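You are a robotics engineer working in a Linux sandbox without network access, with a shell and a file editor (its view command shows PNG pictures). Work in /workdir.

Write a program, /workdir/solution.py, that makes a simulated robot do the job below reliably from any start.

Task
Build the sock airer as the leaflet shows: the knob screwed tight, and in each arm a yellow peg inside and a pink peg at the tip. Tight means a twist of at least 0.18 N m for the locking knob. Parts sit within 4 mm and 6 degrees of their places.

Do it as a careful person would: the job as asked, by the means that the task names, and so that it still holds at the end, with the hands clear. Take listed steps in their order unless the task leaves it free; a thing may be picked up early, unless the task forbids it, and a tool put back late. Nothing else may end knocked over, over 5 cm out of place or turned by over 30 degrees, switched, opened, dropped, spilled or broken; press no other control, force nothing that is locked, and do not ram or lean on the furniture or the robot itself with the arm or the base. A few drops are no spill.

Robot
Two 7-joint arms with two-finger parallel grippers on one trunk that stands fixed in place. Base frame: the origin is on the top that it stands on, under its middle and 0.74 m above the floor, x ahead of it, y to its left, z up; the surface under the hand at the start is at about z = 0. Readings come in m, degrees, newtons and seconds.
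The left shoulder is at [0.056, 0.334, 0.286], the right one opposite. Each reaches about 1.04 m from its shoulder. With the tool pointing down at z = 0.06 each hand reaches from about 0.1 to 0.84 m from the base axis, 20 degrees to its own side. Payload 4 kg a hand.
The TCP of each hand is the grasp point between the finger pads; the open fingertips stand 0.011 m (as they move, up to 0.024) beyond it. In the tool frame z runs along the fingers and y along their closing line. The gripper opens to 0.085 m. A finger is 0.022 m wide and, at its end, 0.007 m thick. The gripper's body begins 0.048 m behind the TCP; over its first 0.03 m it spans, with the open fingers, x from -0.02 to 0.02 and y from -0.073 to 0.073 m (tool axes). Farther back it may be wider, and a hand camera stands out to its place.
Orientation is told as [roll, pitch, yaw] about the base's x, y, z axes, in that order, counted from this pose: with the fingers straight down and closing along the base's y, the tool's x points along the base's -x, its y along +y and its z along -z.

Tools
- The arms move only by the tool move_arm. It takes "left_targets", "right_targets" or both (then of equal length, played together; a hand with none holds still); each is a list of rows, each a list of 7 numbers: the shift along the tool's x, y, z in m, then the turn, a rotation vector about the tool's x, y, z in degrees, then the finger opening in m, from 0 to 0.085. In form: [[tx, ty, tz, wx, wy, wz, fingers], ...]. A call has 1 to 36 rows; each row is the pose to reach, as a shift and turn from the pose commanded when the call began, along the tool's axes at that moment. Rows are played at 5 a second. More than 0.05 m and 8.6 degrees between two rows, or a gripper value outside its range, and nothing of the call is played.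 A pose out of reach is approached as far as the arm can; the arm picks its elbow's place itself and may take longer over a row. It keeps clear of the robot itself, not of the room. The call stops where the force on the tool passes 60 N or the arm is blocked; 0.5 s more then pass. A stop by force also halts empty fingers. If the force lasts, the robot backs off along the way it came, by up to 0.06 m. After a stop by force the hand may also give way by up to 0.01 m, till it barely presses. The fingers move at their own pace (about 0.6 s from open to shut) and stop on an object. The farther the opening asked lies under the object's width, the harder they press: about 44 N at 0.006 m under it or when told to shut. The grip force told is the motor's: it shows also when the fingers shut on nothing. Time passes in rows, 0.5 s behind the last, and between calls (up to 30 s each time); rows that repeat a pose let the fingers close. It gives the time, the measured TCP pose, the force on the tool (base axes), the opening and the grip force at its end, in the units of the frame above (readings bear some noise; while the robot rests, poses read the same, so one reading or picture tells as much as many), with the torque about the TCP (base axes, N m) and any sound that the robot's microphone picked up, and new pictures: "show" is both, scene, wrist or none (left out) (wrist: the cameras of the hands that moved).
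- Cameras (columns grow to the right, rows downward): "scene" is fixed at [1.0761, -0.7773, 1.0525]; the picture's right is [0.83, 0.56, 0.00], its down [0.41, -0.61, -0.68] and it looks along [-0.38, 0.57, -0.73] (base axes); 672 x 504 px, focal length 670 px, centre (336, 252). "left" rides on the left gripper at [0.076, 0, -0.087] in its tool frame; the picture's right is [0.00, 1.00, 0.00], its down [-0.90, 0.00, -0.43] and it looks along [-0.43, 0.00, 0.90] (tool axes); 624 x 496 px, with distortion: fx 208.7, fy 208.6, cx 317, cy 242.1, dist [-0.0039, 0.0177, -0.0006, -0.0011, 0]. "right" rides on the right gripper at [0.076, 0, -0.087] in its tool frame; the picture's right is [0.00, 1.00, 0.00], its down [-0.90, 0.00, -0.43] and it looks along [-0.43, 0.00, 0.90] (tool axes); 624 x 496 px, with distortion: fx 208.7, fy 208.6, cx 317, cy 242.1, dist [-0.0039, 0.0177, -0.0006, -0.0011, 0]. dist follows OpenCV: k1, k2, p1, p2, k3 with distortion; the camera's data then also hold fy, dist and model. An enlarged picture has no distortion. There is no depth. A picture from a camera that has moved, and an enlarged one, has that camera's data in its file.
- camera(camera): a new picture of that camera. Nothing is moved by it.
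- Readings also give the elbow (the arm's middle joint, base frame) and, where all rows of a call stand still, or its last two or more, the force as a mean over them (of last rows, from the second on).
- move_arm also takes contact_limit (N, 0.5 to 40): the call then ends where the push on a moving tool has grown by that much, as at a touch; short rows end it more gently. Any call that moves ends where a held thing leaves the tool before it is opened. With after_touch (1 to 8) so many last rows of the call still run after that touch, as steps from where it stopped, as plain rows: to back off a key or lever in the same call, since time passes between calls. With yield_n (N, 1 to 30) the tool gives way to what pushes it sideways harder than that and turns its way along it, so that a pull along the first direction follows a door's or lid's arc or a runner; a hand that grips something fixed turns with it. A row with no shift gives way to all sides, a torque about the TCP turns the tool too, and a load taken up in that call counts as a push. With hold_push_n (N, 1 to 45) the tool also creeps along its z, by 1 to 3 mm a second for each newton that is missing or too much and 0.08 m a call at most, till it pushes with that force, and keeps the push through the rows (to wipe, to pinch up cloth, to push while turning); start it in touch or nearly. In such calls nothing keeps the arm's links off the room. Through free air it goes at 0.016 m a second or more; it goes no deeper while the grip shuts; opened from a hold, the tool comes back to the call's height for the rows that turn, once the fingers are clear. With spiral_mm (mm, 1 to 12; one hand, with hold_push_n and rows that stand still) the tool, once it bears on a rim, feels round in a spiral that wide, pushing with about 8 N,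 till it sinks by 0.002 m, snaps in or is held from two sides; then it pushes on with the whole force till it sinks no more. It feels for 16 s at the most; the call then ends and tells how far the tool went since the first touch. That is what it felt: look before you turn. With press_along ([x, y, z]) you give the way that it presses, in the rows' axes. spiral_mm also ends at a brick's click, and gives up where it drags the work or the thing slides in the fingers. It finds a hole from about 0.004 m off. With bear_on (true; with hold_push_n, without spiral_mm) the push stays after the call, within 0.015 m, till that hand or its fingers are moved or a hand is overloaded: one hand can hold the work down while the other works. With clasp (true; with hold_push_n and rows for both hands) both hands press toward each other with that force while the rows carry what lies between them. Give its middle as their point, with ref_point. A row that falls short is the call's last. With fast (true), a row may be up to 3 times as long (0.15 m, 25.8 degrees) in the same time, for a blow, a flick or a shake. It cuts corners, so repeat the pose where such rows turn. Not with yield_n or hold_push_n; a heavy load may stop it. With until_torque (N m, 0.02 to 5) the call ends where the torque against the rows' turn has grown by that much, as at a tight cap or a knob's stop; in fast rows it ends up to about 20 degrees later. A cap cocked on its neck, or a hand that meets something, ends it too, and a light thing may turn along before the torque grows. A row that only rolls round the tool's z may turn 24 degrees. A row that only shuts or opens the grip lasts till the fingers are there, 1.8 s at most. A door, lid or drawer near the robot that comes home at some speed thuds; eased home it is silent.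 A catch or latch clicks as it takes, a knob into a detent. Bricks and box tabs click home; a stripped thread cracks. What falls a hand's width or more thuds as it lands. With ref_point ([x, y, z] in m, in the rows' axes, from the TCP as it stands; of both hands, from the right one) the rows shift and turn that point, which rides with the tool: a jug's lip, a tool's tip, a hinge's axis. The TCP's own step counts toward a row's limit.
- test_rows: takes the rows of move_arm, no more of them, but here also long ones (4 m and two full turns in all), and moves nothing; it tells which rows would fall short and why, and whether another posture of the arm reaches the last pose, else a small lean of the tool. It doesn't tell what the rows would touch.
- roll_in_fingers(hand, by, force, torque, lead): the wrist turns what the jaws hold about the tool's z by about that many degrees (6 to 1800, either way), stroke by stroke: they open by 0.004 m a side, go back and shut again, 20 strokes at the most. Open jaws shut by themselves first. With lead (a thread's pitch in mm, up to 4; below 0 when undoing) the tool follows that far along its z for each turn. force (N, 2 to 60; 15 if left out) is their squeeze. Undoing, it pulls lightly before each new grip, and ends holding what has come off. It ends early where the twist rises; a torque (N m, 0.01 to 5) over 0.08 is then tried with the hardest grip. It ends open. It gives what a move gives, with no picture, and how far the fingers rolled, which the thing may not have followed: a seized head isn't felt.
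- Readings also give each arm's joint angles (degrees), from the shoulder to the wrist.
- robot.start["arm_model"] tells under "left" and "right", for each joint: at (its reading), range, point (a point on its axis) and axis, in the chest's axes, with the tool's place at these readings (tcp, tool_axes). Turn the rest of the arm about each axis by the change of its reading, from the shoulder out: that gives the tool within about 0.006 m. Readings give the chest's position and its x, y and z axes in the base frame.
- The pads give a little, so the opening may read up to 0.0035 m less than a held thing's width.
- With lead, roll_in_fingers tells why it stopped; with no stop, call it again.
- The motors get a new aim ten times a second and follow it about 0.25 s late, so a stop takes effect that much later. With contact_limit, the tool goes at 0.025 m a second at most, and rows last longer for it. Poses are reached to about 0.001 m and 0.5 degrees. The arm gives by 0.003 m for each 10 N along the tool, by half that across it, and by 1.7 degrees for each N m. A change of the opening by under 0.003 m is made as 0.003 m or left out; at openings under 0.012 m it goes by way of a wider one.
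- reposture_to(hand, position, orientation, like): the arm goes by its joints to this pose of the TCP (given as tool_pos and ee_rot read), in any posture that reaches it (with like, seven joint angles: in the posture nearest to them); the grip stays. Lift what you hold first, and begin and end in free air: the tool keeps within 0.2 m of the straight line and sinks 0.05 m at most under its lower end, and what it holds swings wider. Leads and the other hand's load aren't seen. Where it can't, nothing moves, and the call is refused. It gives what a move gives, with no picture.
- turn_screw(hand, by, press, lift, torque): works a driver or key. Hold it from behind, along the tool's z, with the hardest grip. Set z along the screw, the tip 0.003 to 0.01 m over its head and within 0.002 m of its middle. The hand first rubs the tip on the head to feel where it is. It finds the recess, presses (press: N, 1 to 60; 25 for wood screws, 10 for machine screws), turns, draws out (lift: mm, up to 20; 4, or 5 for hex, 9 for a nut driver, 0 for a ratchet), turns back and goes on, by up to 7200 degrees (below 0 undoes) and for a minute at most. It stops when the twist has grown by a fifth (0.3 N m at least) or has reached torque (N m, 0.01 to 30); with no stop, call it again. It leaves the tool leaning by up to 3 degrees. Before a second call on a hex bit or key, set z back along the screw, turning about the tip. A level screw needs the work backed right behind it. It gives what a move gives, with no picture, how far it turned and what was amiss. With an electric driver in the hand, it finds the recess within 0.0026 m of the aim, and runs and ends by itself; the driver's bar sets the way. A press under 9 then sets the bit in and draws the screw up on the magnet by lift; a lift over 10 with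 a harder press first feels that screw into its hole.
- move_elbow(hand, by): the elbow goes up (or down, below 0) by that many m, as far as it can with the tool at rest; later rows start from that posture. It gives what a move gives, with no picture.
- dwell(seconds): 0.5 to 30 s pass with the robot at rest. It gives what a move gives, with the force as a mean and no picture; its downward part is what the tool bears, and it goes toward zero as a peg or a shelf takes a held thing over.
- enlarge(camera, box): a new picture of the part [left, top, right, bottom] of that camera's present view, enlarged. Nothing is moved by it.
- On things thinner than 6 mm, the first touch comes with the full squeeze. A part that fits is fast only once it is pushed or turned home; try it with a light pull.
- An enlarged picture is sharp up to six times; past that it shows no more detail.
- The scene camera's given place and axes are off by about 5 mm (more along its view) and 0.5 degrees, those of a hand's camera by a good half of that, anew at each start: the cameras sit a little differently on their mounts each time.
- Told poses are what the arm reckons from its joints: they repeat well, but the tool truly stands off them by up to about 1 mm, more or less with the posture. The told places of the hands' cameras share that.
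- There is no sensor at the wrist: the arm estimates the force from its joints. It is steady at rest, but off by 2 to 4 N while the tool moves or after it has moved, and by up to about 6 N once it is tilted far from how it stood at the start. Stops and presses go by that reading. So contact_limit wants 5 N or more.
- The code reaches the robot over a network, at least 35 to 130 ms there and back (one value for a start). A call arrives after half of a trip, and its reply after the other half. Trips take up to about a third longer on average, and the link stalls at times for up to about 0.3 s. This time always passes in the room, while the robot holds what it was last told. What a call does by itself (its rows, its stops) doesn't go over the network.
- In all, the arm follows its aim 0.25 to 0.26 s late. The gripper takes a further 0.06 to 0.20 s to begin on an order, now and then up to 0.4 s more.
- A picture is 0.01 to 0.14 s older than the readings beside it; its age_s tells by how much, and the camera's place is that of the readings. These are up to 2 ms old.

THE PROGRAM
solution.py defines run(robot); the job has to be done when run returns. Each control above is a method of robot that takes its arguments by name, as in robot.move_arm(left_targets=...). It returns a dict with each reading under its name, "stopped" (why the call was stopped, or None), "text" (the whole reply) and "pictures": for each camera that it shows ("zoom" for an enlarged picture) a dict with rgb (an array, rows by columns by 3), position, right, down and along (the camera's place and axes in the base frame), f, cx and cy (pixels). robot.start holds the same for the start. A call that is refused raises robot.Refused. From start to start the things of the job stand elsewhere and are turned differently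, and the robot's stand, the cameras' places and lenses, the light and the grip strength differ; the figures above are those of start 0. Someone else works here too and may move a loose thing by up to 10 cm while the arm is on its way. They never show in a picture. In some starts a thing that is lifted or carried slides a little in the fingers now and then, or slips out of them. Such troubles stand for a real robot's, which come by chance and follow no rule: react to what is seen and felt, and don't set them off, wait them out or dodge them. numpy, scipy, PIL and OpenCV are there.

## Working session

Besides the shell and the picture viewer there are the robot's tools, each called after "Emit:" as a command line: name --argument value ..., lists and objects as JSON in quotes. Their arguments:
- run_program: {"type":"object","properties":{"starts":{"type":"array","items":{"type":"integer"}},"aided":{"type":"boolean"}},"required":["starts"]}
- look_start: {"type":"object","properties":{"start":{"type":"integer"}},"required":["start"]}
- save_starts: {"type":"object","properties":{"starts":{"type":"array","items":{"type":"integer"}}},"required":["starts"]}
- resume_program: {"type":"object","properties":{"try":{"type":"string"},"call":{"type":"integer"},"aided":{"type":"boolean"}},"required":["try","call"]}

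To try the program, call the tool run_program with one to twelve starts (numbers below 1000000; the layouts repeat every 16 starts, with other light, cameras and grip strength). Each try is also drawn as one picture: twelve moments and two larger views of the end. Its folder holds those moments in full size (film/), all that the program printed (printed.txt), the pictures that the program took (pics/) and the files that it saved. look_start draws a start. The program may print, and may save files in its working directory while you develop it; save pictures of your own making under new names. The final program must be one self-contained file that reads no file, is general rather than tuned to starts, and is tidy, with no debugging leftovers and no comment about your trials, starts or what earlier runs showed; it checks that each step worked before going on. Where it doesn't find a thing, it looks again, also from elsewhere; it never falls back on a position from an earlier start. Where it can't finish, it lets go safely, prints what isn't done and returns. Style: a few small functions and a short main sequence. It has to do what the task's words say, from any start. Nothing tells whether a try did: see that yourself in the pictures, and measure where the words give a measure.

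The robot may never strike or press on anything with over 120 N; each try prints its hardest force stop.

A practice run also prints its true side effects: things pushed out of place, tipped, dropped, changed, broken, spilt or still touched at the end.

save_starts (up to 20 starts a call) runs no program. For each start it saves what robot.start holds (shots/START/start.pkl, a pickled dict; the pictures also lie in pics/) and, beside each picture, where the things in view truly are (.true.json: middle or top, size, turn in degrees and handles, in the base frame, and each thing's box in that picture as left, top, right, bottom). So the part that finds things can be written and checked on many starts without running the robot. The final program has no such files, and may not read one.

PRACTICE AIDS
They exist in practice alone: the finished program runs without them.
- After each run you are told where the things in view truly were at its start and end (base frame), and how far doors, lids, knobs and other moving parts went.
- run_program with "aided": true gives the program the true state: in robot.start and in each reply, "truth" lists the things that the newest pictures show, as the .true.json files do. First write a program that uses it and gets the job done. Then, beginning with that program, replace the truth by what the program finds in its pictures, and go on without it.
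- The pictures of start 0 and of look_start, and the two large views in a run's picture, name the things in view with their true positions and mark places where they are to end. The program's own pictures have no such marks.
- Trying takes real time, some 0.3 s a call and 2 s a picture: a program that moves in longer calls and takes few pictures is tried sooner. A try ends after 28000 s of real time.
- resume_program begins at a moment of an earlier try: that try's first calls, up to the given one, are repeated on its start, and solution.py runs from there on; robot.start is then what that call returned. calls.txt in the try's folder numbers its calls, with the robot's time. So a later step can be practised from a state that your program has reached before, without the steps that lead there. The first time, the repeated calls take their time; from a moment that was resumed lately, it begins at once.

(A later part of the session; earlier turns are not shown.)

```bash
cd /workdir && ls && wc -l src/* && cat src/00_head.py src/10_geometry.py
```

```text
__pycache__
build.py
dev.py
exp
mkstate.py
mont.py
pics
runs
shots
showlog.py
sl.py
solution.py
src
start0
sub.py
tmp
tr.sh
    23 src/00_head.py
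   195 src/10_geometry.py
    86 src/15_models.py
   302 src/20_vision.py
    94 src/30_kinematics.py
   255 src/40_hand.py
   104 src/45_parts.py
   195 src/50_search.py
   215 src/60_plan.py
   336 src/70_room.py
   327 src/80_handling.py
    82 src/90_main.py
  2214 total
"""Builds the sock airer: hub, six arms, locking knob, six yellow and six pink pegs.

Every thing is a solid model that is fitted to the edges in the hand cameras' pictures. A part is
gripped where there is room, passed to the other hand if it lies the wrong way up, measured against
its seat in one picture, pushed home and looked at again. Poses are 4 x 4 matrices in the base frame,
in metres; the models' dimensions are in millimetres.
"""
import contextlib
import itertools
from collections import namedtuple
from functools import cached_property, lru_cache

import cv2
import numpy as np
from scipy import ndimage
from scipy.spatial import ConvexHull
from scipy.spatial.transform import Rotation

MM = 0.001
X, Y, Z = np.eye(3)
DOWN = np.diag([-1.0, 1.0, -1.0])


# ---------------------------------------------------------------- rigid motions

def turn(axis, degrees):
    """Rotation matrix about an axis."""
    return cv2.Rodrigues(unit(axis) * np.radians(degrees))[0]


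def rotvec(R):
    return Rotation.from_matrix(R).as_rotvec()


def unit(v):
    v = np.asarray(v, float)
    return v / np.maximum(np.linalg.norm(v, axis=-1, keepdims=True), 1e-12)


def pose(position=(0, 0, 0), R=np.eye(3)):
    T = np.eye(4)
    T[:3, :3], T[:3, 3] = R, position
    return T


def upright(position, yaw=0.0):
    return pose(position, turn(Z, yaw))


def levelled(T, z):
    """The pose set upright at a height."""
    return upright((*T[:2, 3], z), yaw_of(T))


def pointing(position, z):
    """Some pose whose z axis has the given direction."""
    z = unit(z)
    y = unit(np.cross(z, X if abs(z[0]) < 0.9 else Y))
    return pose(position, np.c_[np.cross(y, z), y, z])


def inverse(T):
    return pose(-T[:3, :3].T @ T[:3, 3], T[:3, :3].T)


def apply(T, points):
    return np.asarray(points) @ T[:3, :3].T + T[:3, 3]


def shifted(T, by):
    """The pose moved by a vector of the base frame."""
    return pose(T[:3, 3] + by, T[:3, :3])


def swung(T, point, axis, degrees):
    """The pose turned about an axis through a point."""
    return pose(point, turn(axis, degrees)) @ shifted(T, -point)


def nudged(T, x):
    """The pose shifted by x[:3] and turned about its own origin by x[3:], in base axes."""
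    return pose(T[:3, 3] + x[:3], cv2.Rodrigues(np.array(x[3:], float))[0] @ T[:3, :3])


def difference(A, B):
    """The nudge that takes pose B to pose A."""
    return np.r_[A[:3, 3] - B[:3, 3], rotvec(A[:3, :3] @ B[:3, :3].T)]


def gap(A, B):
    """Distance in metres and angle in degrees between two poses."""
    x = difference(A, B)
    return np.linalg.norm(x[:3]), np.degrees(np.linalg.norm(x[3:]))


def yaw_of(T):
    return np.degrees(np.arctan2(T[1, 0], T[0, 0]))


def tilt_of(T):
    return np.degrees(np.arccos(np.clip(T[2, 2], -1, 1)))


# ---------------------------------------------------------------- solids

Edges = namedtuple("Edges", "points along n1 n2 sharp")


class Solid:
    """A union of convex pieces, each given by its corners in mm.

    Rims are the outlines of holes in flat faces, counter-clockwise as seen from outside.
    """

    def __init__(self, pieces, rims=(), step=2.0):
        self.hulls = [ConvexHull(np.asarray(piece) * MM) for piece in pieces]
        self.rims, self.step = [np.asarray(rim) * MM for rim in rims], step * MM
        planes = [np.unique(hull.equations.round(6), axis=0) for hull in self.hulls]
        self.planes = np.vstack(planes)
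        self.first_plane = np.cumsum([0] + [len(p) for p in planes[:-1]])
        self.corners = np.vstack([hull.points[hull.vertices] for hull in self.hulls])
        self.middle, self.half = (self.corners.min(axis=0) + self.corners.max(axis=0)) / 2, np.ptp(self.corners, axis=0) / 2
        self.radius = np.linalg.norm(self.corners - self.middle, axis=1).max()

    def distance(self, points):
        """Signed distance of points from the solid; outside it is a lower bound."""
        height = points @ self.planes[:, :3].T + self.planes[:, 3]
        return np.maximum.reduceat(height, self.first_plane, axis=1).min(axis=1)

    def nearest(self, points, limit):
        """The least distance of the points from the solid, up to a limit."""
        points = points[np.all(np.abs(points - self.middle) < self.half + max(limit, 0), axis=1)]
        return min(limit, self.distance(points).min()) if len(points) else limit

    def hides(self, points, eye, margin=0.0):
        """Whether the solid, grown by a margin, lies between each point and the eye, not counting the eye's own housing."""
        height = points @ self.planes[:, :3].T + self.planes[:, 3] - margin
        slope = (eye - points) @ self.planes[:, :3].T
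        slope[np.abs(slope) < 1e-12] = 1e-12
        crossing = -height / slope
        enter = np.maximum.reduceat(np.where(slope < 0, crossing, 0.0), self.first_plane, axis=1)
        leave = np.minimum.reduceat(np.where(slope > 0, crossing, 1.0), self.first_plane, axis=1)
        housing = 1 - 0.025 / np.linalg.norm(eye - points, axis=1, keepdims=True)
        return np.any(np.minimum(leave, housing) > np.maximum(enter, 0.0), axis=1)

    def _sample(self, lines):
        rows = []
        for a, b, n1, n2 in lines:
            count = int(np.ceil(np.linalg.norm(b - a) / self.step))
            rows += [np.r_[a + (b - a) * (k + 0.5) / count, (b - a) / count, n1, n2] for k in range(count)]
        return np.array(rows).reshape(-1, 4, 3)

    @cached_property
    def edges(self):
        """Points along the outer edges, each with its stretch of edge and the two faces' normals."""
        lines = []
        for hull in self.hulls:
            normals = hull.equations[:, :3]
            for i, k in np.ndindex(hull.neighbors.shape):
                j = hull.neighbors[i, k]
                if i < j and normals[i] @ normals[j] < 0.99999:
                    lines.append((*hull.points[np.delete(hull.simplices[i], k)], normals[i], normals[j]))
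        rows = self._sample(lines)
        points, _, n1, n2 = rows.transpose(1, 0, 2)
        free = np.minimum(self.distance(points + MM * (0.2 * n1 - 0.05 * n2)),
                          self.distance(points + MM * (0.2 * n2 - 0.05 * n1))) > 0
        sharp = np.sum(n1 * n2, axis=1)[free] < np.cos(np.radians(35))
        rims = self._sample((a, b, *[unit(np.cross(rim[1] - rim[0], rim[2] - rim[1]))] * 2)
                            for rim in self.rims for a, b in zip(rim, np.roll(rim, -1, axis=0)))
        return Edges(*np.vstack([rows[free], rims]).transpose(1, 0, 2), np.r_[sharp, np.ones(len(rims), bool)])

    @cached_property
    def skin(self):
        """Corners and edge points, thinned out: they stand for the solid in tests for room."""
        points = np.vstack([self.corners, self.edges.points])
        return points[np.sort(np.unique(np.round(points / self.step), axis=0, return_index=True)[1])]


def rect(x0, x1, half_y, z):
    return np.array([[x0, -half_y, z], [x1, -half_y, z], [x1, half_y, z], [x0, half_y, z]], float)


def box(x0, x1, y0, y1, z0, z1):
    return np.array([[x, y, z] for x in (x0, x1) for y in (y0, y1) for z in (z0, z1)], float)


def loft(*sections):
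    """Corners of a stack of rectangles (x0, x1, half_y, z)."""
    return np.vstack([rect(*section) for section in sections])


def lathe(*profile, sides=24):
    """Corners of a stack of regular polygons (radius, z); a hexagon's radius goes to its flats."""
    angle = (np.arange(sides) + 0.5) * 2 * np.pi / sides
    scale = 1 / np.cos(np.pi / 6) if sides == 6 else 1.0
    return np.vstack([np.c_[scale * r * np.cos(angle), scale * r * np.sin(angle), np.full(sides, z)]
                      for r, z in profile])


def rounded(corners, radius):
    """Corners of a box with rounded edges."""
    octant = [[np.cos(a) * np.cos(e), np.sin(a) * np.cos(e), np.sin(e)]
              for e in np.radians([0, 30, 60]) for a in np.radians([0, 30, 60, 90])] + [Z]
    outward = np.sign(corners - corners.mean(axis=0))
    return np.vstack([c + radius * s * (np.array(octant) - 1) for c, s in zip(corners, outward)])


def sixfold(corners):
    return [corners @ turn(Z, 60 * k).T for k in range(6)]


def tray(half_x, half_y):
    """Floor and four walls."""
    return [box(-half_x + 3, half_x - 3, -half_y + 3, half_y - 3, 0, 4)] + [
        piece * flip for flip in (1, [-1, -1, 1])
        for piece in (box(half_x - 5, half_x, -half_y, half_y, 3, 14), box(-half_x, half_x, half_y - 5, half_y, 3, 14))]
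```

```bash
cd /workdir && cat src/50_search.py
```

```text
# ---------------------------------------------------------------- searching pictures for things

def outline(corners, step, closed=True):
    """For each side of a counter-clockwise polygon in mm: points along it, and the way that it faces."""
    corners = np.array(corners, float)[:, :2]
    return [(np.linspace(a, b, 2 * int(np.ceil(np.linalg.norm(b - a) / step)) + 1)[1::2] * MM,
             np.degrees(np.arctan2(a[0] - b[0], b[1] - a[1])))
            for a, b in zip(corners, np.roll(corners, -1, axis=0)[:None if closed else -1])]


class Chart:
    """The views laid flat at one height: for 24 directions, how surely the tone falls that way in each cell."""

    def __init__(self, views, blocking, z, centre, half, cell, slack):
        x, y = (np.arange(c - h, c + h, cell) for c, h in zip(centre, half))
        self.cell, self.grid = cell, np.stack(np.broadcast_arrays(x[:, None], y, z), axis=2)
        total, weight = np.zeros((24, len(x), len(y)), np.float32), np.full((len(x), len(y)), 1e-3, np.float32)
        for view in views:
            uv = view.project(self.grid)
            free = view.shows(uv) * (1 - sample(view.cover([*view.hands, *blocking], 0.004).astype(np.float32), uv))
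            free *= unit(view.eye - self.grid)[..., 2] ** 3
            tone = sample(view.tone, uv)
            fall = -cv2.Sobel(tone, -1, 0, 1) / 8, -cv2.Sobel(tone, -1, 1, 0) / 8
            size = np.hypot(*fall) + 1e-6
            sure = size ** 2 / (size ** 2 + 0.05 ** 2)
            for k, angle in enumerate(np.radians(np.arange(0, 360, 15), dtype=np.float32)):
                aligned = ramp((fall[0] * np.cos(angle) + fall[1] * np.sin(angle)) / size, 0.88, 0.97)
                total[k] += free * cv2.dilate(sure * aligned, np.ones((slack, slack)))
            weight += free
        self.edges = total / weight

    def matches(self, sides, yaws, apart, count):
        """The places and turns at which an outline fits best, as (score, pose)."""
        pad = int(max(np.linalg.norm(points, axis=1).max() for points, _ in sides) / self.cell) + 2
        edges, (rows, columns) = np.pad(self.edges, ((0, 0), (pad, pad), (pad, pad))), self.edges.shape[1:]
        best, turned = np.zeros((2, rows, columns), np.float32)
        for yaw in yaws:
            score = 0
            for points, facing in sides:
                layer = edges[round((facing + yaw) / 15) % 24]
                cells = np.rint(points @ turn(Z, yaw)[:2, :2].T / self.cell).astype(int) + pad
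                score = score + np.sqrt(sum(layer[i:i + rows, j:j + columns] for i, j in cells) / len(cells))
            turned[score > best] = yaw
            best = np.maximum(best, score)
        smooth, found = cv2.GaussianBlur(best, (0, 0), 1.2), []
        for _ in range(count):
            at = np.unravel_index(smooth.argmax(), smooth.shape)
            found.append((best[at] / len(sides), upright(self.grid[at] * [1, 1, 0], turned[at])))
            smooth[np.linalg.norm(self.grid - self.grid[at], axis=2) < apart] = 0
        return found


Fixture = namedtuple("Fixture", "solid sides yaws flips")
FIXTURES = {
    "leaflet": Fixture(LEAFLET, outline([(-20, -212), (0, -210), (0, -70), (0, 70), (0, 210), (-20, 212)], 16, False),
                       range(-100, 101, 2), [0]),
    "stand": Fixture(STAND, outline(lathe((80, 0)), 30), [0], [0]),
    "peg tray": Fixture(PEG_TRAY, outline(rect(-138.5, 138.5, 113.5, 0), 25), range(0, 180, 2), [0, 180]),
    "arm tray": Fixture(ARM_TRAY, outline(rect(-148.5, 148.5, 98.5, 0), 25), range(0, 180, 2), [0, 180]),
}


def standing(mm, degrees):
    """Stiffness of the prior on a thing that stands on the table."""
    return spring((mm, mm, 0.3), (0.1, 0.1, degrees))


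def find_fixture(fixture, chart, views, others):
    """The best fit of a fixture among the places where the chart shows its outline."""
    starts = [T @ upright((0, 0, 0), flip) for _, T in chart.matches(fixture.sides, fixture.yaws, 0.03, 3)
              for flip in fixture.flips]
    return best_fit(Body(fixture.solid, starts[0]), starts, views, others, standing(10, 5), 6.0)


BAR_SIDES = outline([(-56, -8), (0, -8), (56, -8), (56, 8), (0, 8), (-56, 8)], 8)
UPRIGHT = np.array([turn(Z, yaw) for yaw in range(0, 180, 4)])
ATTITUDES = np.array([turn(Z, yaw) @ turn(Y, pitch) @ turn(Z, roll) for pitch in range(0, 181, 15)
                      for yaw in range(0, 360 if pitch % 180 else 1, 15) for roll in range(0, 180, 15)])


def blobs(view, colour, known):
    """The patches of a colour that no known body explains, each as its pixels, with their area in mm2."""
    labels, _ = ndimage.label(view.mask(colour) & ~view.cover([*view.hands, *known], 0.002))
    patches = [np.c_[x, y] for y, x in ndimage.value_indices(labels, ignore_value=0).values()]
    return [(uv, len(uv) / view.pixels_per_mm(view.ground(uv.mean(axis=0), 0.03)) ** 2) for uv in patches]


def sightings(kind, view, known, centre):
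    """Rough poses at which a wide view may show a part of this kind, the likeliest first."""
    if kind.colour:
        least, most = (25, 2500) if kind.solid is PEG else (500, 12000)
        spots = [view.ground(uv.mean(axis=0), 0.03) for uv, area in blobs(view, kind.colour, known) if least < area < most]
        spots = sorted(spots, key=lambda spot: np.linalg.norm(spot - centre))
        return [pose(spot) for spot in spots if np.linalg.norm(spot - centre) < 0.35]
    chart = Chart([view], known, 0.025, centre[:2], (0.3, 0.3), 0.0025, 5)
    return [shifted(T, Z * 0.025) for score, T in chart.matches(BAR_SIDES, range(0, 180, 3), 0.025, 10) if score > 0.6]


def along_ray(view, point, z):
    return view.ground(view.project(point), z)


def bar_guesses(view, rough, others):
    """Poses of an arm that is seen as a light bar: the best for either end first and for each face up."""
    lies = [*itertools.product((-30, 0, 30), (-25, 0, 25), [0.02]), (0, 0, 0.009), (0, 0, 0.033), (0, -12, 0.02), (0, 12, 0.02)]
    for end, face in itertools.product((0, 180), (0, 90, 180, 270)):
        slid = []
        for (roll, pitch, z), yaw in itertools.product(lies, (-4, 0, 4)):
            R = rough[:3, :3] @ turn(Z, end + yaw) @ turn(Y, pitch) @ turn(X, face + roll)
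            slid += slide(Body(ARM, pose(along_ray(view, rough[:3, 3], z), R) @ pose((-0.0504, 0, -0.005))), view, others, 12.5)
        yield from (found.T for found in sorted(slid, key=lambda found: -found.evidence)[:3])


def patch_at(view, colour, point, others):
    """The pixels of the patch of a colour that lies at a point."""
    patches = [uv for uv, area in blobs(view, colour, [body for body in others if body.colour == colour]) if area > 20]
    return min(patches, key=lambda uv: np.linalg.norm(uv - view.project(point), axis=1).min() - 0.1 * np.sqrt(len(uv)),
               default=np.zeros((0, 2)))


def patch_guesses(kind, view, patch, attitudes, count):
    """Poses of a part, in some of the given attitudes, whose outline would be like that of a patch."""
    sight = pointing(view.eye, view.rays(patch.mean(axis=0)))
    angles = np.radians(np.arange(0, 360, 15))
    ways = np.c_[np.cos(angles), np.sin(angles)]
    rays = view.rays(patch) @ sight[:3, :3]
    seen = ((rays[:, :2] / rays[:, 2:]) @ ways.T).max(axis=0)
    corners = kind.solid.corners[ConvexHull(kind.solid.corners).vertices] - kind.solid.middle
    turned = corners @ attitudes.transpose(0, 2, 1)
    model = (turned @ (sight[:3, :2] @ ways.T)).max(axis=1)
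    resting = (0.004 - turned[..., 2].min(axis=1) - view.eye[2]) / sight[2, 2]
    distance = np.minimum(model.mean(axis=1) / seen.mean(), resting + 0.004)
    misfit = seen * distance[:, None] - model
    shift = misfit @ ways / (len(ways) / 2)
    misfit = np.sqrt(np.mean((misfit - shift @ ways.T) ** 2, axis=1)) + 0.01 * np.abs(resting - distance)
    for _ in range(count):
        i = misfit.argmin()
        yield pose(apply(sight, np.r_[shift[i], distance[i]]), attitudes[i]) @ pose(-kind.solid.middle)
        for spin in kind.spins:
            misfit[np.einsum("nij,ij->n", attitudes, attitudes[i] @ spin[:3, :3]) > 1 + 2 * np.cos(np.radians(22))] = np.inf


def peg_guesses(peg, view, patch, others):
    """Poses of a peg that lies flat or stands at a patch, for when a part of it is hidden."""
    slid = []
    for pitch, roll, z in ((90, 0, 0.013), (90, 90, 0.01), (0, 0, 0.036)):
        for yaw in range(0, 360 if pitch else 180, 10):
            R = turn(Z, yaw) @ turn(Y, pitch) @ turn(Z, roll)
            slid += slide(peg.at(pose(view.ground(patch.mean(axis=0), z), R)), view, others, 12.5)
    slid = [found._replace(covered=coverage(peg.at(found.T), view, others)) for found in slid]
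    return [found.T for found in sorted(slid, key=lambda found: -found.evidence)[:4]]


def resting_fit(part, view, others):
    """Fits a loose part, and again at the distance from the camera at which it rests on what lies beneath."""
    part = part.at(fit(part, [view], others, spring((4, 4, 8), 12, view.T[:3, :3]), 2.0).T)
    ray = unit(part.middle - view.eye) * MM
    depth = min(range(-9, 10), key=lambda d: abs(clearance(part.at(shifted(part.T, d * ray)), others, 0.01)) / MM + 0.3 * abs(d))
    return fit(part.at(shifted(part.T, depth * ray)), [view], others, spring((4, 4, 1), 6, view.T[:3, :3]), 1.5)


def slot_fits(peg, view, patch, others):
    """The fit of a peg in the slot of the peg holder that its patch is seen at, if there is one."""
    head = view.ground(patch.mean(axis=0), (HOLDER_TOP + 8) * MM)
    slots = [tray.T @ upright(np.r_[slot, HOLDER_TOP] * MM, 90) for tray in others if tray.solid is PEG_TRAY for slot in SLOTS]
    return [refit(peg.at(T), view, others, spring((3, 3, 0.3), (1, 1, 5)), 5)
            for T in slots if np.linalg.norm(head - apply(T, Z * 0.008)) < 0.01]


def identify(kind, view, rough, others, likely=None):
    """The best fit of a part of this kind to what an enlarged view shows at a rough place or a likely pose."""
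    def resting(starts):
        fits = (resting_fit(part.at(T), view, others) for T in starts)
        return [found for found in fits if clearance(part.at(found.T), others, 0) > (-0.006 if found.weakest > 0.75 else -0.004)
                and (kind.colour or found.seen > 140 and found.weakest > 0.42)]

    def merit(found):
        flat, sunk = np.abs(found.T[2, :3]).max() > 0.99, -clearance(part.at(found.T), others, -MM)
        return found.evidence * found.score * (1.3 if flat else 1) * (1 - sunk / 0.015)

    part = Part(kind, rough)
    patch = patch_at(view, kind.colour, rough[:3, 3], others) if kind.colour else None
    if kind.colour and not len(patch):
        return Fit(rough)
    for found in slot_fits(part, view, patch, others) if kind.solid is PEG else ():
        if found.score > 0.42 and found.covered > 0.85:
            return found
    fits = [] if likely is None else resting([refit(part.at(likely), view, others, spring(4, 5), 6).T])
    if not any(found.score > 0.82 and found.covered > 0.9 for found in fits):
        fits += resting([*patch_guesses(kind, view, patch, UPRIGHT, 2), *patch_guesses(kind, view, patch, ATTITUDES, 12)]
                        if kind.colour else bar_guesses(view, rough, others))
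        fits += resting(peg_guesses(part, view, patch, others) if kind.solid is PEG else ())
    if fits and kind is ARMS:
        fits += resting([max(fits, key=merit).T @ OTHER_FACE])
    return max(fits, key=merit, default=Fit(rough))
```

```bash
cd /workdir && cat src/70_room.py
```

```text
# ---------------------------------------------------------------- what stands where

TRAYS = {"arm tray": [ARMS], "peg tray": [HUBS, KNOBS, YELLOW_PEGS, PINK_PEGS]}


def credible(body, found):
    return found.score > (0.42 if body.solid is PEG else 0.55) and found.seen > 35


class Room:
    """The hands, and the things on the table as they were last seen."""

    def __init__(self, robot):
        readings = dict(robot.start)
        self.hands = left, right = Hand(robot, readings, "left"), Hand(robot, readings, "right")
        left.other, right.other, self.busy = right, left, left
        self.fixtures, self.loose, self.seats = {}, [], []
        self.leads, self.failed_grips, self.surveys, self.stale = [], [], 0, True

    @property
    def stand(self):
        return self.fixtures["stand"]

    @property
    def things(self):
        return [*self.fixtures.values(), *self.loose, *self.seated(*KINDS)]

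    def besides(self, *bodies):
        return [thing for thing in self.things if thing not in bodies]

    def obstacles(self, hand, part):
        """What a hand has to keep clear of while it handles a part."""
        return [*self.besides(part), *hand.other.parked_bodies, hand.column]

    def lying(self, kind):
        return [part for part in self.loose if part.kind is kind]

    def seated(self, *kinds):
        return [seat.part for seat in self.seats_for(*kinds) if seat.part]

    @contextlib.contextmanager
    def trying(self, grip):
        """Notes a grip as failed if the steps toward it run into trouble."""
        try:
            yield
        except Trouble:
            self.failed_grips.append(grip)
            raise

    def doubted(self, part):
        return sum(np.linalg.norm(T[:3, 3] - part.middle) < 0.03 for T in self.failed_grips) > 1

    def unseen(self, kind):
        """How many parts of a kind are neither on the airer nor known to lie somewhere."""
        return kind.count - len(self.seated(kind)) - sum(not self.doubted(part) for part in self.lying(kind))

    def seats_for(self, *kinds):
        return [seat for seat in self.seats if seat.kind in kinds]

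    def unfinished(self, kind):
        return kind.count - sum(seat.home for seat in self.seats_for(kind))

    def free_seats(self, kind):
        return [seat for seat in self.seats_for(kind) if not seat.part]

    def add_seats(self, kind):
        """Notes the seats that the parts fitted so far offer to a kind."""
        if kind is HUBS or kind is KNOBS:
            self.seats.append(Seat(kind, self.stand, (0, 0, COLLAR_TOP + (HUB_HEIGHT + BAR_HEIGHT) * (kind is KNOBS))))
        elif kind is ARMS:
            self.seats += [Seat(kind, *self.seated(HUBS), (SOCKET_RADIUS, 0, HUB_HEIGHT), 60 * k) for k in range(6)]
        else:
            hole = INNER_HOLE if kind is YELLOW_PEGS else OUTER_HOLE
            self.seats += [Seat(kind, arm, (hole, 0, BAR_HEIGHT)) for arm in self.seated(ARMS)]

    def move(self, body, T):
        """Gives a body of the airer a new place and heading; what sits on it goes along."""
        T = levelled(T, body.T[2, 3])
        for seat in self.seats:
            if seat.holder is body and seat.part:
                self.move(seat.part, T @ inverse(body.T) @ seat.part.T)
        body.T = T

    def go(self, hand, T, opening=None, onward=()):
        """Takes one hand to a pose, with the other out of its way."""
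        hand.other.park(self.things)
        self.busy = hand
        hand.travel(T, self.things, opening, onward)

    def view_from(self, point, distance, choice=0, **options):
        """Brings a camera near a point, from another side for each choice, and gives its hand."""
        def handiness(hand):
            return bool(hand.held), abs(np.linalg.norm(hand.kinematics.shoulder - point) - 0.5)

        for hand in sorted(self.hands, key=handiness):
            vantages = list(itertools.islice(hand.vantages(point, distance, self.things, **options), 3 * choice + 1))
            if vantages:
                self.go(hand, vantages[-1], OPEN)
                return hand
        raise Trouble("no camera gets there")


def find_fixtures(room):
    """Looks over the whole table with both hands for the leaflet, the stand and the trays."""
    views, found = [], {}
    for stops in (((0, 0), (35, 0), (35, 25)), ((-30, 0), (15, 25), (55, 0))):
        for hand, stop in itertools.product(room.hands, stops):
            room.go(hand, hand.lookout(*stop))
            views.append(hand.look())
        chart, found = Chart(views, (), 0.008, (0.45, 0), (0.48, 0.76), 0.004, 3), {}
        for name, fixture in FIXTURES.items():
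            best = find_fixture(fixture, chart, views, [*found.values(), *room.seated(*KINDS)])
            if best.score > 0.35:
                found[name] = Body(fixture.solid, levelled(best.T, 0))
        if len(found) == len(FIXTURES):
            break
    moved = {name: body for name, body in found.items()
             if name not in room.fixtures or gap(body.T, room.fixtures[name].T)[0] > 0.008}
    if "stand" in room.fixtures and ("stand" in moved or room.seated(ARMS)):
        room.move(room.stand, pose(moved.pop("stand", room.stand).T[:3, 3], room.stand.T[:3, :3]))
        look_down(room)
    room.fixtures.update(moved)
    if "stand" not in room.fixtures:
        raise Trouble("the stand is not to be seen")


def look_down(room):
    """Looks at the airer from above and notes where its stand is and how far its hub has turned; gives the view."""
    def evidence(yaw):
        return sum(found.evidence for part in room.seated(HUBS, ARMS)
                   for found in slide(part.at(swung(part.T, room.stand.T[:3, 3], Z, yaw)), view, (), 2.5))

    top = apply(room.stand.T, Z * 0.14)
    view = room.view_from(top, 0.25).look(top, 0.135)
    room.move(room.stand, refit(room.stand, view, room.seated(*KINDS), standing(5, 0.1), 8).T)
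    for hub in room.seated(HUBS):
        room.move(hub, hub.T @ upright((0, 0, 0), max(sorted(range(-30, 30), key=abs), key=evidence)))
    return view


def measure_hexagon(room, views):
    """Turns the bare stand as its hexagon shows in the views."""
    T = room.stand.T
    starts = [T @ upright((0, 0, 0), yaw) for yaw in range(-30, 30, 10)]
    found = best_fit(Body(HEXAGON, T), starts, views, [Body(STUD, T), *room.loose], standing(1, 10), 1.0)
    if found.score > 0.5:
        room.move(room.stand, upright(T[:3, 3], yaw_of(found.T)))


def white_of(stand, views):
    """The colour that the stand's white foot has in the views, of brightness one."""
    points = apply(stand.T, lathe((35, 14), (50, 13), (65, 11)) * MM)
    colours = np.vstack([sample(view.colours, view.project(points)[None])[0][
        view.shows(view.project(points)) & ~hidden(points, view.eye, view.hands, 0.005)] for view in views])
    colours = colours[(colours.max(axis=1) < 245) & (np.ptp(colours, axis=1) < 0.25 * colours.max(axis=1))]
    return np.median(colours / colours.mean(axis=1, keepdims=True), axis=0) if len(colours) > 10 else np.ones(3)


def calibrate_camera(room, hand):
    """Measures the stand from three sides, and with it how the hand's camera sits and how it tints."""
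    point, views, sides = apply(room.stand.T, Z * 0.125), [], []
    for apart in (0, 100, 100, 50, 50):
        vantages = (T for T in hand.vantages(point, 0.2, room.things) if all(gap(T, B)[1] > apart for B in sides))
        if len(sides) < 3 and (T := next(vantages, None)) is not None:
            room.go(hand, T)
            sides.append(T)
            views.append(hand.look(point, 0.06))
    if not views:
        raise Trouble("no camera gets to the stand")
    mount, T = calibrate(room.stand, views, spring((10, 10, 0.2), 0.05))
    if fit(room.stand.at(T), views, (), standing(0.1, 0.1), 0.4).score < 0.55:
        raise Trouble("the stand is not where it was")
    room.move(room.stand, T)
    hand.mount, hand.white, hand.calibrated = mount, white_of(room.stand, views), True
    measure_hexagon(room, views)


def explore(room, point, kinds, choice):
    """Looks at the table round a point and notes the parts of these kinds that are not yet known."""
    hand = room.view_from(point, 0.36, choice)
    wide = hand.look()
    for tray in (room.fixtures[name] for name in TRAYS if name in room.fixtures):
        if np.linalg.norm(tray.middle - point) < 0.15:
            found = refit(tray, hand.look(tray.middle, 0.16), room.besides(tray), standing(5, 2), 8)
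            tray.T = levelled(found.T, 0) if found.score > 0.35 else tray.T
    for kind in kinds:
        known = [body for body in room.things if body.solid is LEAFLET or getattr(body, "kind", None) is kind]
        for rough in sightings(kind, wide, known, point) if room.unseen(kind) > 0 else ():
            if room.unseen(kind) > 0:
                found = identify(kind, hand.look(rough[:3, 3], kind.solid.radius + 0.018), rough, room.things)
                part = Part(kind, found.T)
                if credible(part, found) and (kind.colour or found.score > 0.62):
                    room.loose.append(part)


def get_bearings(room):
    """Finds the fixtures, and at first also how the cameras sit."""
    room.stale = True
    find_fixtures(room)
    for hand in room.hands[::-1]:
        if not hand.calibrated:
            calibrate_camera(room, hand)


def survey(room, kind):
    """Finds the loose parts anew: in the trays, where they were last seen and, till one of a kind is found, all over."""
    leads, room.leads = room.leads + [(part.middle, part.kind) for part in room.loose], []
    room.loose, choice, room.surveys, room.stale = [], room.surveys % 3, room.surveys + 1, False
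    grid = np.array([(x, y, 0) for x in (0.22, 0.45, 0.68) for y in (-0.5, -0.25, 0, 0.25, 0.5)])
    last = next((point for point, other in leads if other is kind), room.stand.middle)
    grid = sorted([last * [1, 1, 0], *grid], key=lambda point: np.linalg.norm(point - last))
    places = [(room.fixtures[name].middle, kinds, False) for name, kinds in TRAYS.items() if name in room.fixtures]
    places += [(point * [1, 1, 0], [other], False) for point, other in leads] + [(point, [kind], True) for point in grid]
    visited = []
    for point, kinds, afield in places:
        kinds = [other for other in kinds if room.unseen(other) > 0
                 and not any(other in seen and np.linalg.norm(point - there) < 0.1 for there, seen in visited)]
        if kinds and not (afield and room.unseen(kind) < room.unfinished(kind)):
            visited.append((point, kinds))
            with contextlib.suppress(Trouble):
                explore(room, point, kinds, choice)


def measure_loose(room, hand, part):
    """Looks at a lying part from close by, unless the airer hides it from there."""
    view, others = hand.look(part.middle, part.solid.radius + 0.018), room.besides(part)
    if fit(part, [view], others, spring(0.1, 0.1), 0.2).seen < 45:
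        return
    found = identify(part.kind, view, upright(part.middle, yaw_of(part.T)), others, part.T)
    if not credible(part, found):
        raise Trouble(f"the {part.kind.name} is not where it was")
    part.T = found.T


def held_fit(part, tool, opening, view, others):
    """Fits a part in the fingers: as it was held or, where the view speaks against that, slid and swung between the pads."""
    R, pads = tool[:3, :3], apply(tool, Z * (fingertip(opening) - 6) * MM)
    found = refit(part, view, others, spring((2, 1.5, 2), (1.5, 3, 1.5), R), 4)
    explained = (found.score > 0.55 or found.washed > 0.25) if part.colour else found.score > 0.7
    if explained and found.covered > 0.9:
        return found
    poses = [swung(part.T, pads, R[:, 1], way * angle) for way in (1, -1) for angle in range(6, 97, 6)]
    poses += [swung(part.T, part.middle, part.T[:3, 0], angle) for angle in (-28, 28) if part.kind is ARMS]
    moved = refit(part, view, others, spring((3, 1.5, 3), 3, R), 10, poses)
    return moved if moved.evidence > found.evidence + 4 else found


def measure_held(room, hand, looking=None):
    """Looks how the part sits in a hand's fingers, with that hand's camera or another's; tells whether it is seen there."""
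    part = hand.held
    view = (looking or hand).look(part.middle, part.solid.radius + 0.015)
    found = held_fit(part, hand.T, hand.opening, view, room.besides(part))
    if part.kind is ARMS:
        flipped = fit(part.at(found.T @ OTHER_FACE), [view], room.besides(part), spring(2, 2), 1.0)
        found = flipped if flipped.evidence * flipped.score > found.evidence * found.score + 7 else found
    seen = found.score > (0.45 if part.colour else 0.55) and found.covered > 0.8
    if seen:
        part.T = found.T
        hand.take(part)
    return seen


def swivels(body):
    """Other poses that an arm can take in its socket."""
    return [body.T @ upright((0, 0, 0), angle) for angle in (-7.5, -5, -2.5, 2.5, 5, 7.5) if body.solid is ARM]


def measure_seat(room, hand, seat):
    """Looks at the body that offers a seat, or at the stand for a hidden hub; tells whether it is about where it should be."""
    on_stand = seat.holder is room.stand
    view = hand.look(seat.T[:3, 3] + Z * seat.kind.entry * on_stand, 0.035 if on_stand else 0.05)
    for body in [seat.holder] + [room.stand] * (seat.kind is ARMS):
        stiffness = spring((2, 2, 0.7), (0.5, 0.5, 0.1 if body is room.stand else 2))
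        found = refit(body, view, room.besides(body), stiffness, 6, swivels(body))
        if credible(body, found):
            point = apply(inverse(body.T), seat.T[:3, 3])
            T = upright(apply(found.T, point), yaw_of(found.T)) @ pose(-point)
            room.move(room.stand, shifted(room.stand.T, T[:3, 3] - body.T[:3, 3]))
            room.move(body, T)
            if seat.kind is HUBS and not seat.part:
                measure_hexagon(room, [view])
            return True
    return False


def seated_fit(part, home, view, others):
    """Fits a part that stands in its seat, at home or higher."""
    fits = []
    for height in np.arange(0, part.kind.entry, 0.008):
        start = shifted(home, Z * height)
        fits.append(refit(part.at(start), view, others, spring(4, (1.5, 2, 4), home[:3, :3]), 8, swivels(part.at(start))))
        if fits[-1].score > 0.75 and fits[-1].covered > 0.95:
            break
    return max(fits, key=lambda found: found.evidence)


def inspect(room, seat, hand=None):
    """Looks how a part sits in its seat, if need be from other sides, and notes whether it is home.

    The seat counts as empty only once the part has been missed there twice running.
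    """
    part, seat.home = seat.part, False
    for choice in range(3):
        hand = hand if hand and not choice else room.view_from(seat.T[:3, 3], 0.2, choice, pitches=(-25, -40))
        if choice:
            measure_seat(room, hand, seat)
        home = seat.T @ seat.offset(part.T).spin
        found = seated_fit(part, home, hand.look(part.middle, part.solid.radius + 0.015), room.besides(part))
        offset = seat.offset(found.T)
        if credible(part, found) and found.covered > 0.85 and offset.aside < 0.01 and offset.above > -0.005:
            seat.home, seat.missed = seat.tight and offset.above < seat.slack and offset.angle < 10, False
            part.T = levelled(found.T, home[2, 3]) if seat.home else found.T
            return hand
    if seat.missed:
        room.leads.append((part.middle, part.kind))
        seat.part, seat.drives = None, 0
    seat.missed = not seat.missed
    raise Trouble(f"the {part.kind.name} is not seen in its seat")


def review(room):
    """Looks down on the airer, notes how its hub and arms stand and inspects every part that is not plainly there."""
    view, doubtful = look_down(room), []
    for seat in room.seats:
        if seat.part and seat.kind is not HUBS:
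            found = refit(seat.part, view, room.besides(seat.part), spring((3, 3, 1), (1, 3, 3)), 6, swivels(seat.part))
            if not credible(seat.part, found):
                doubtful.append(seat)
            elif seat.kind is ARMS:
                room.move(seat.part, found.T)
            else:
                seat.part.T = levelled(found.T, seat.part.T[2, 3])
    for seat in doubtful:
        inspect(room, seat)
    hub, = room.seated(HUBS)
    hub.T = hub.T @ upright((0, 0, 0), np.median([seat.swing for seat in room.seats_for(ARMS)]))
```

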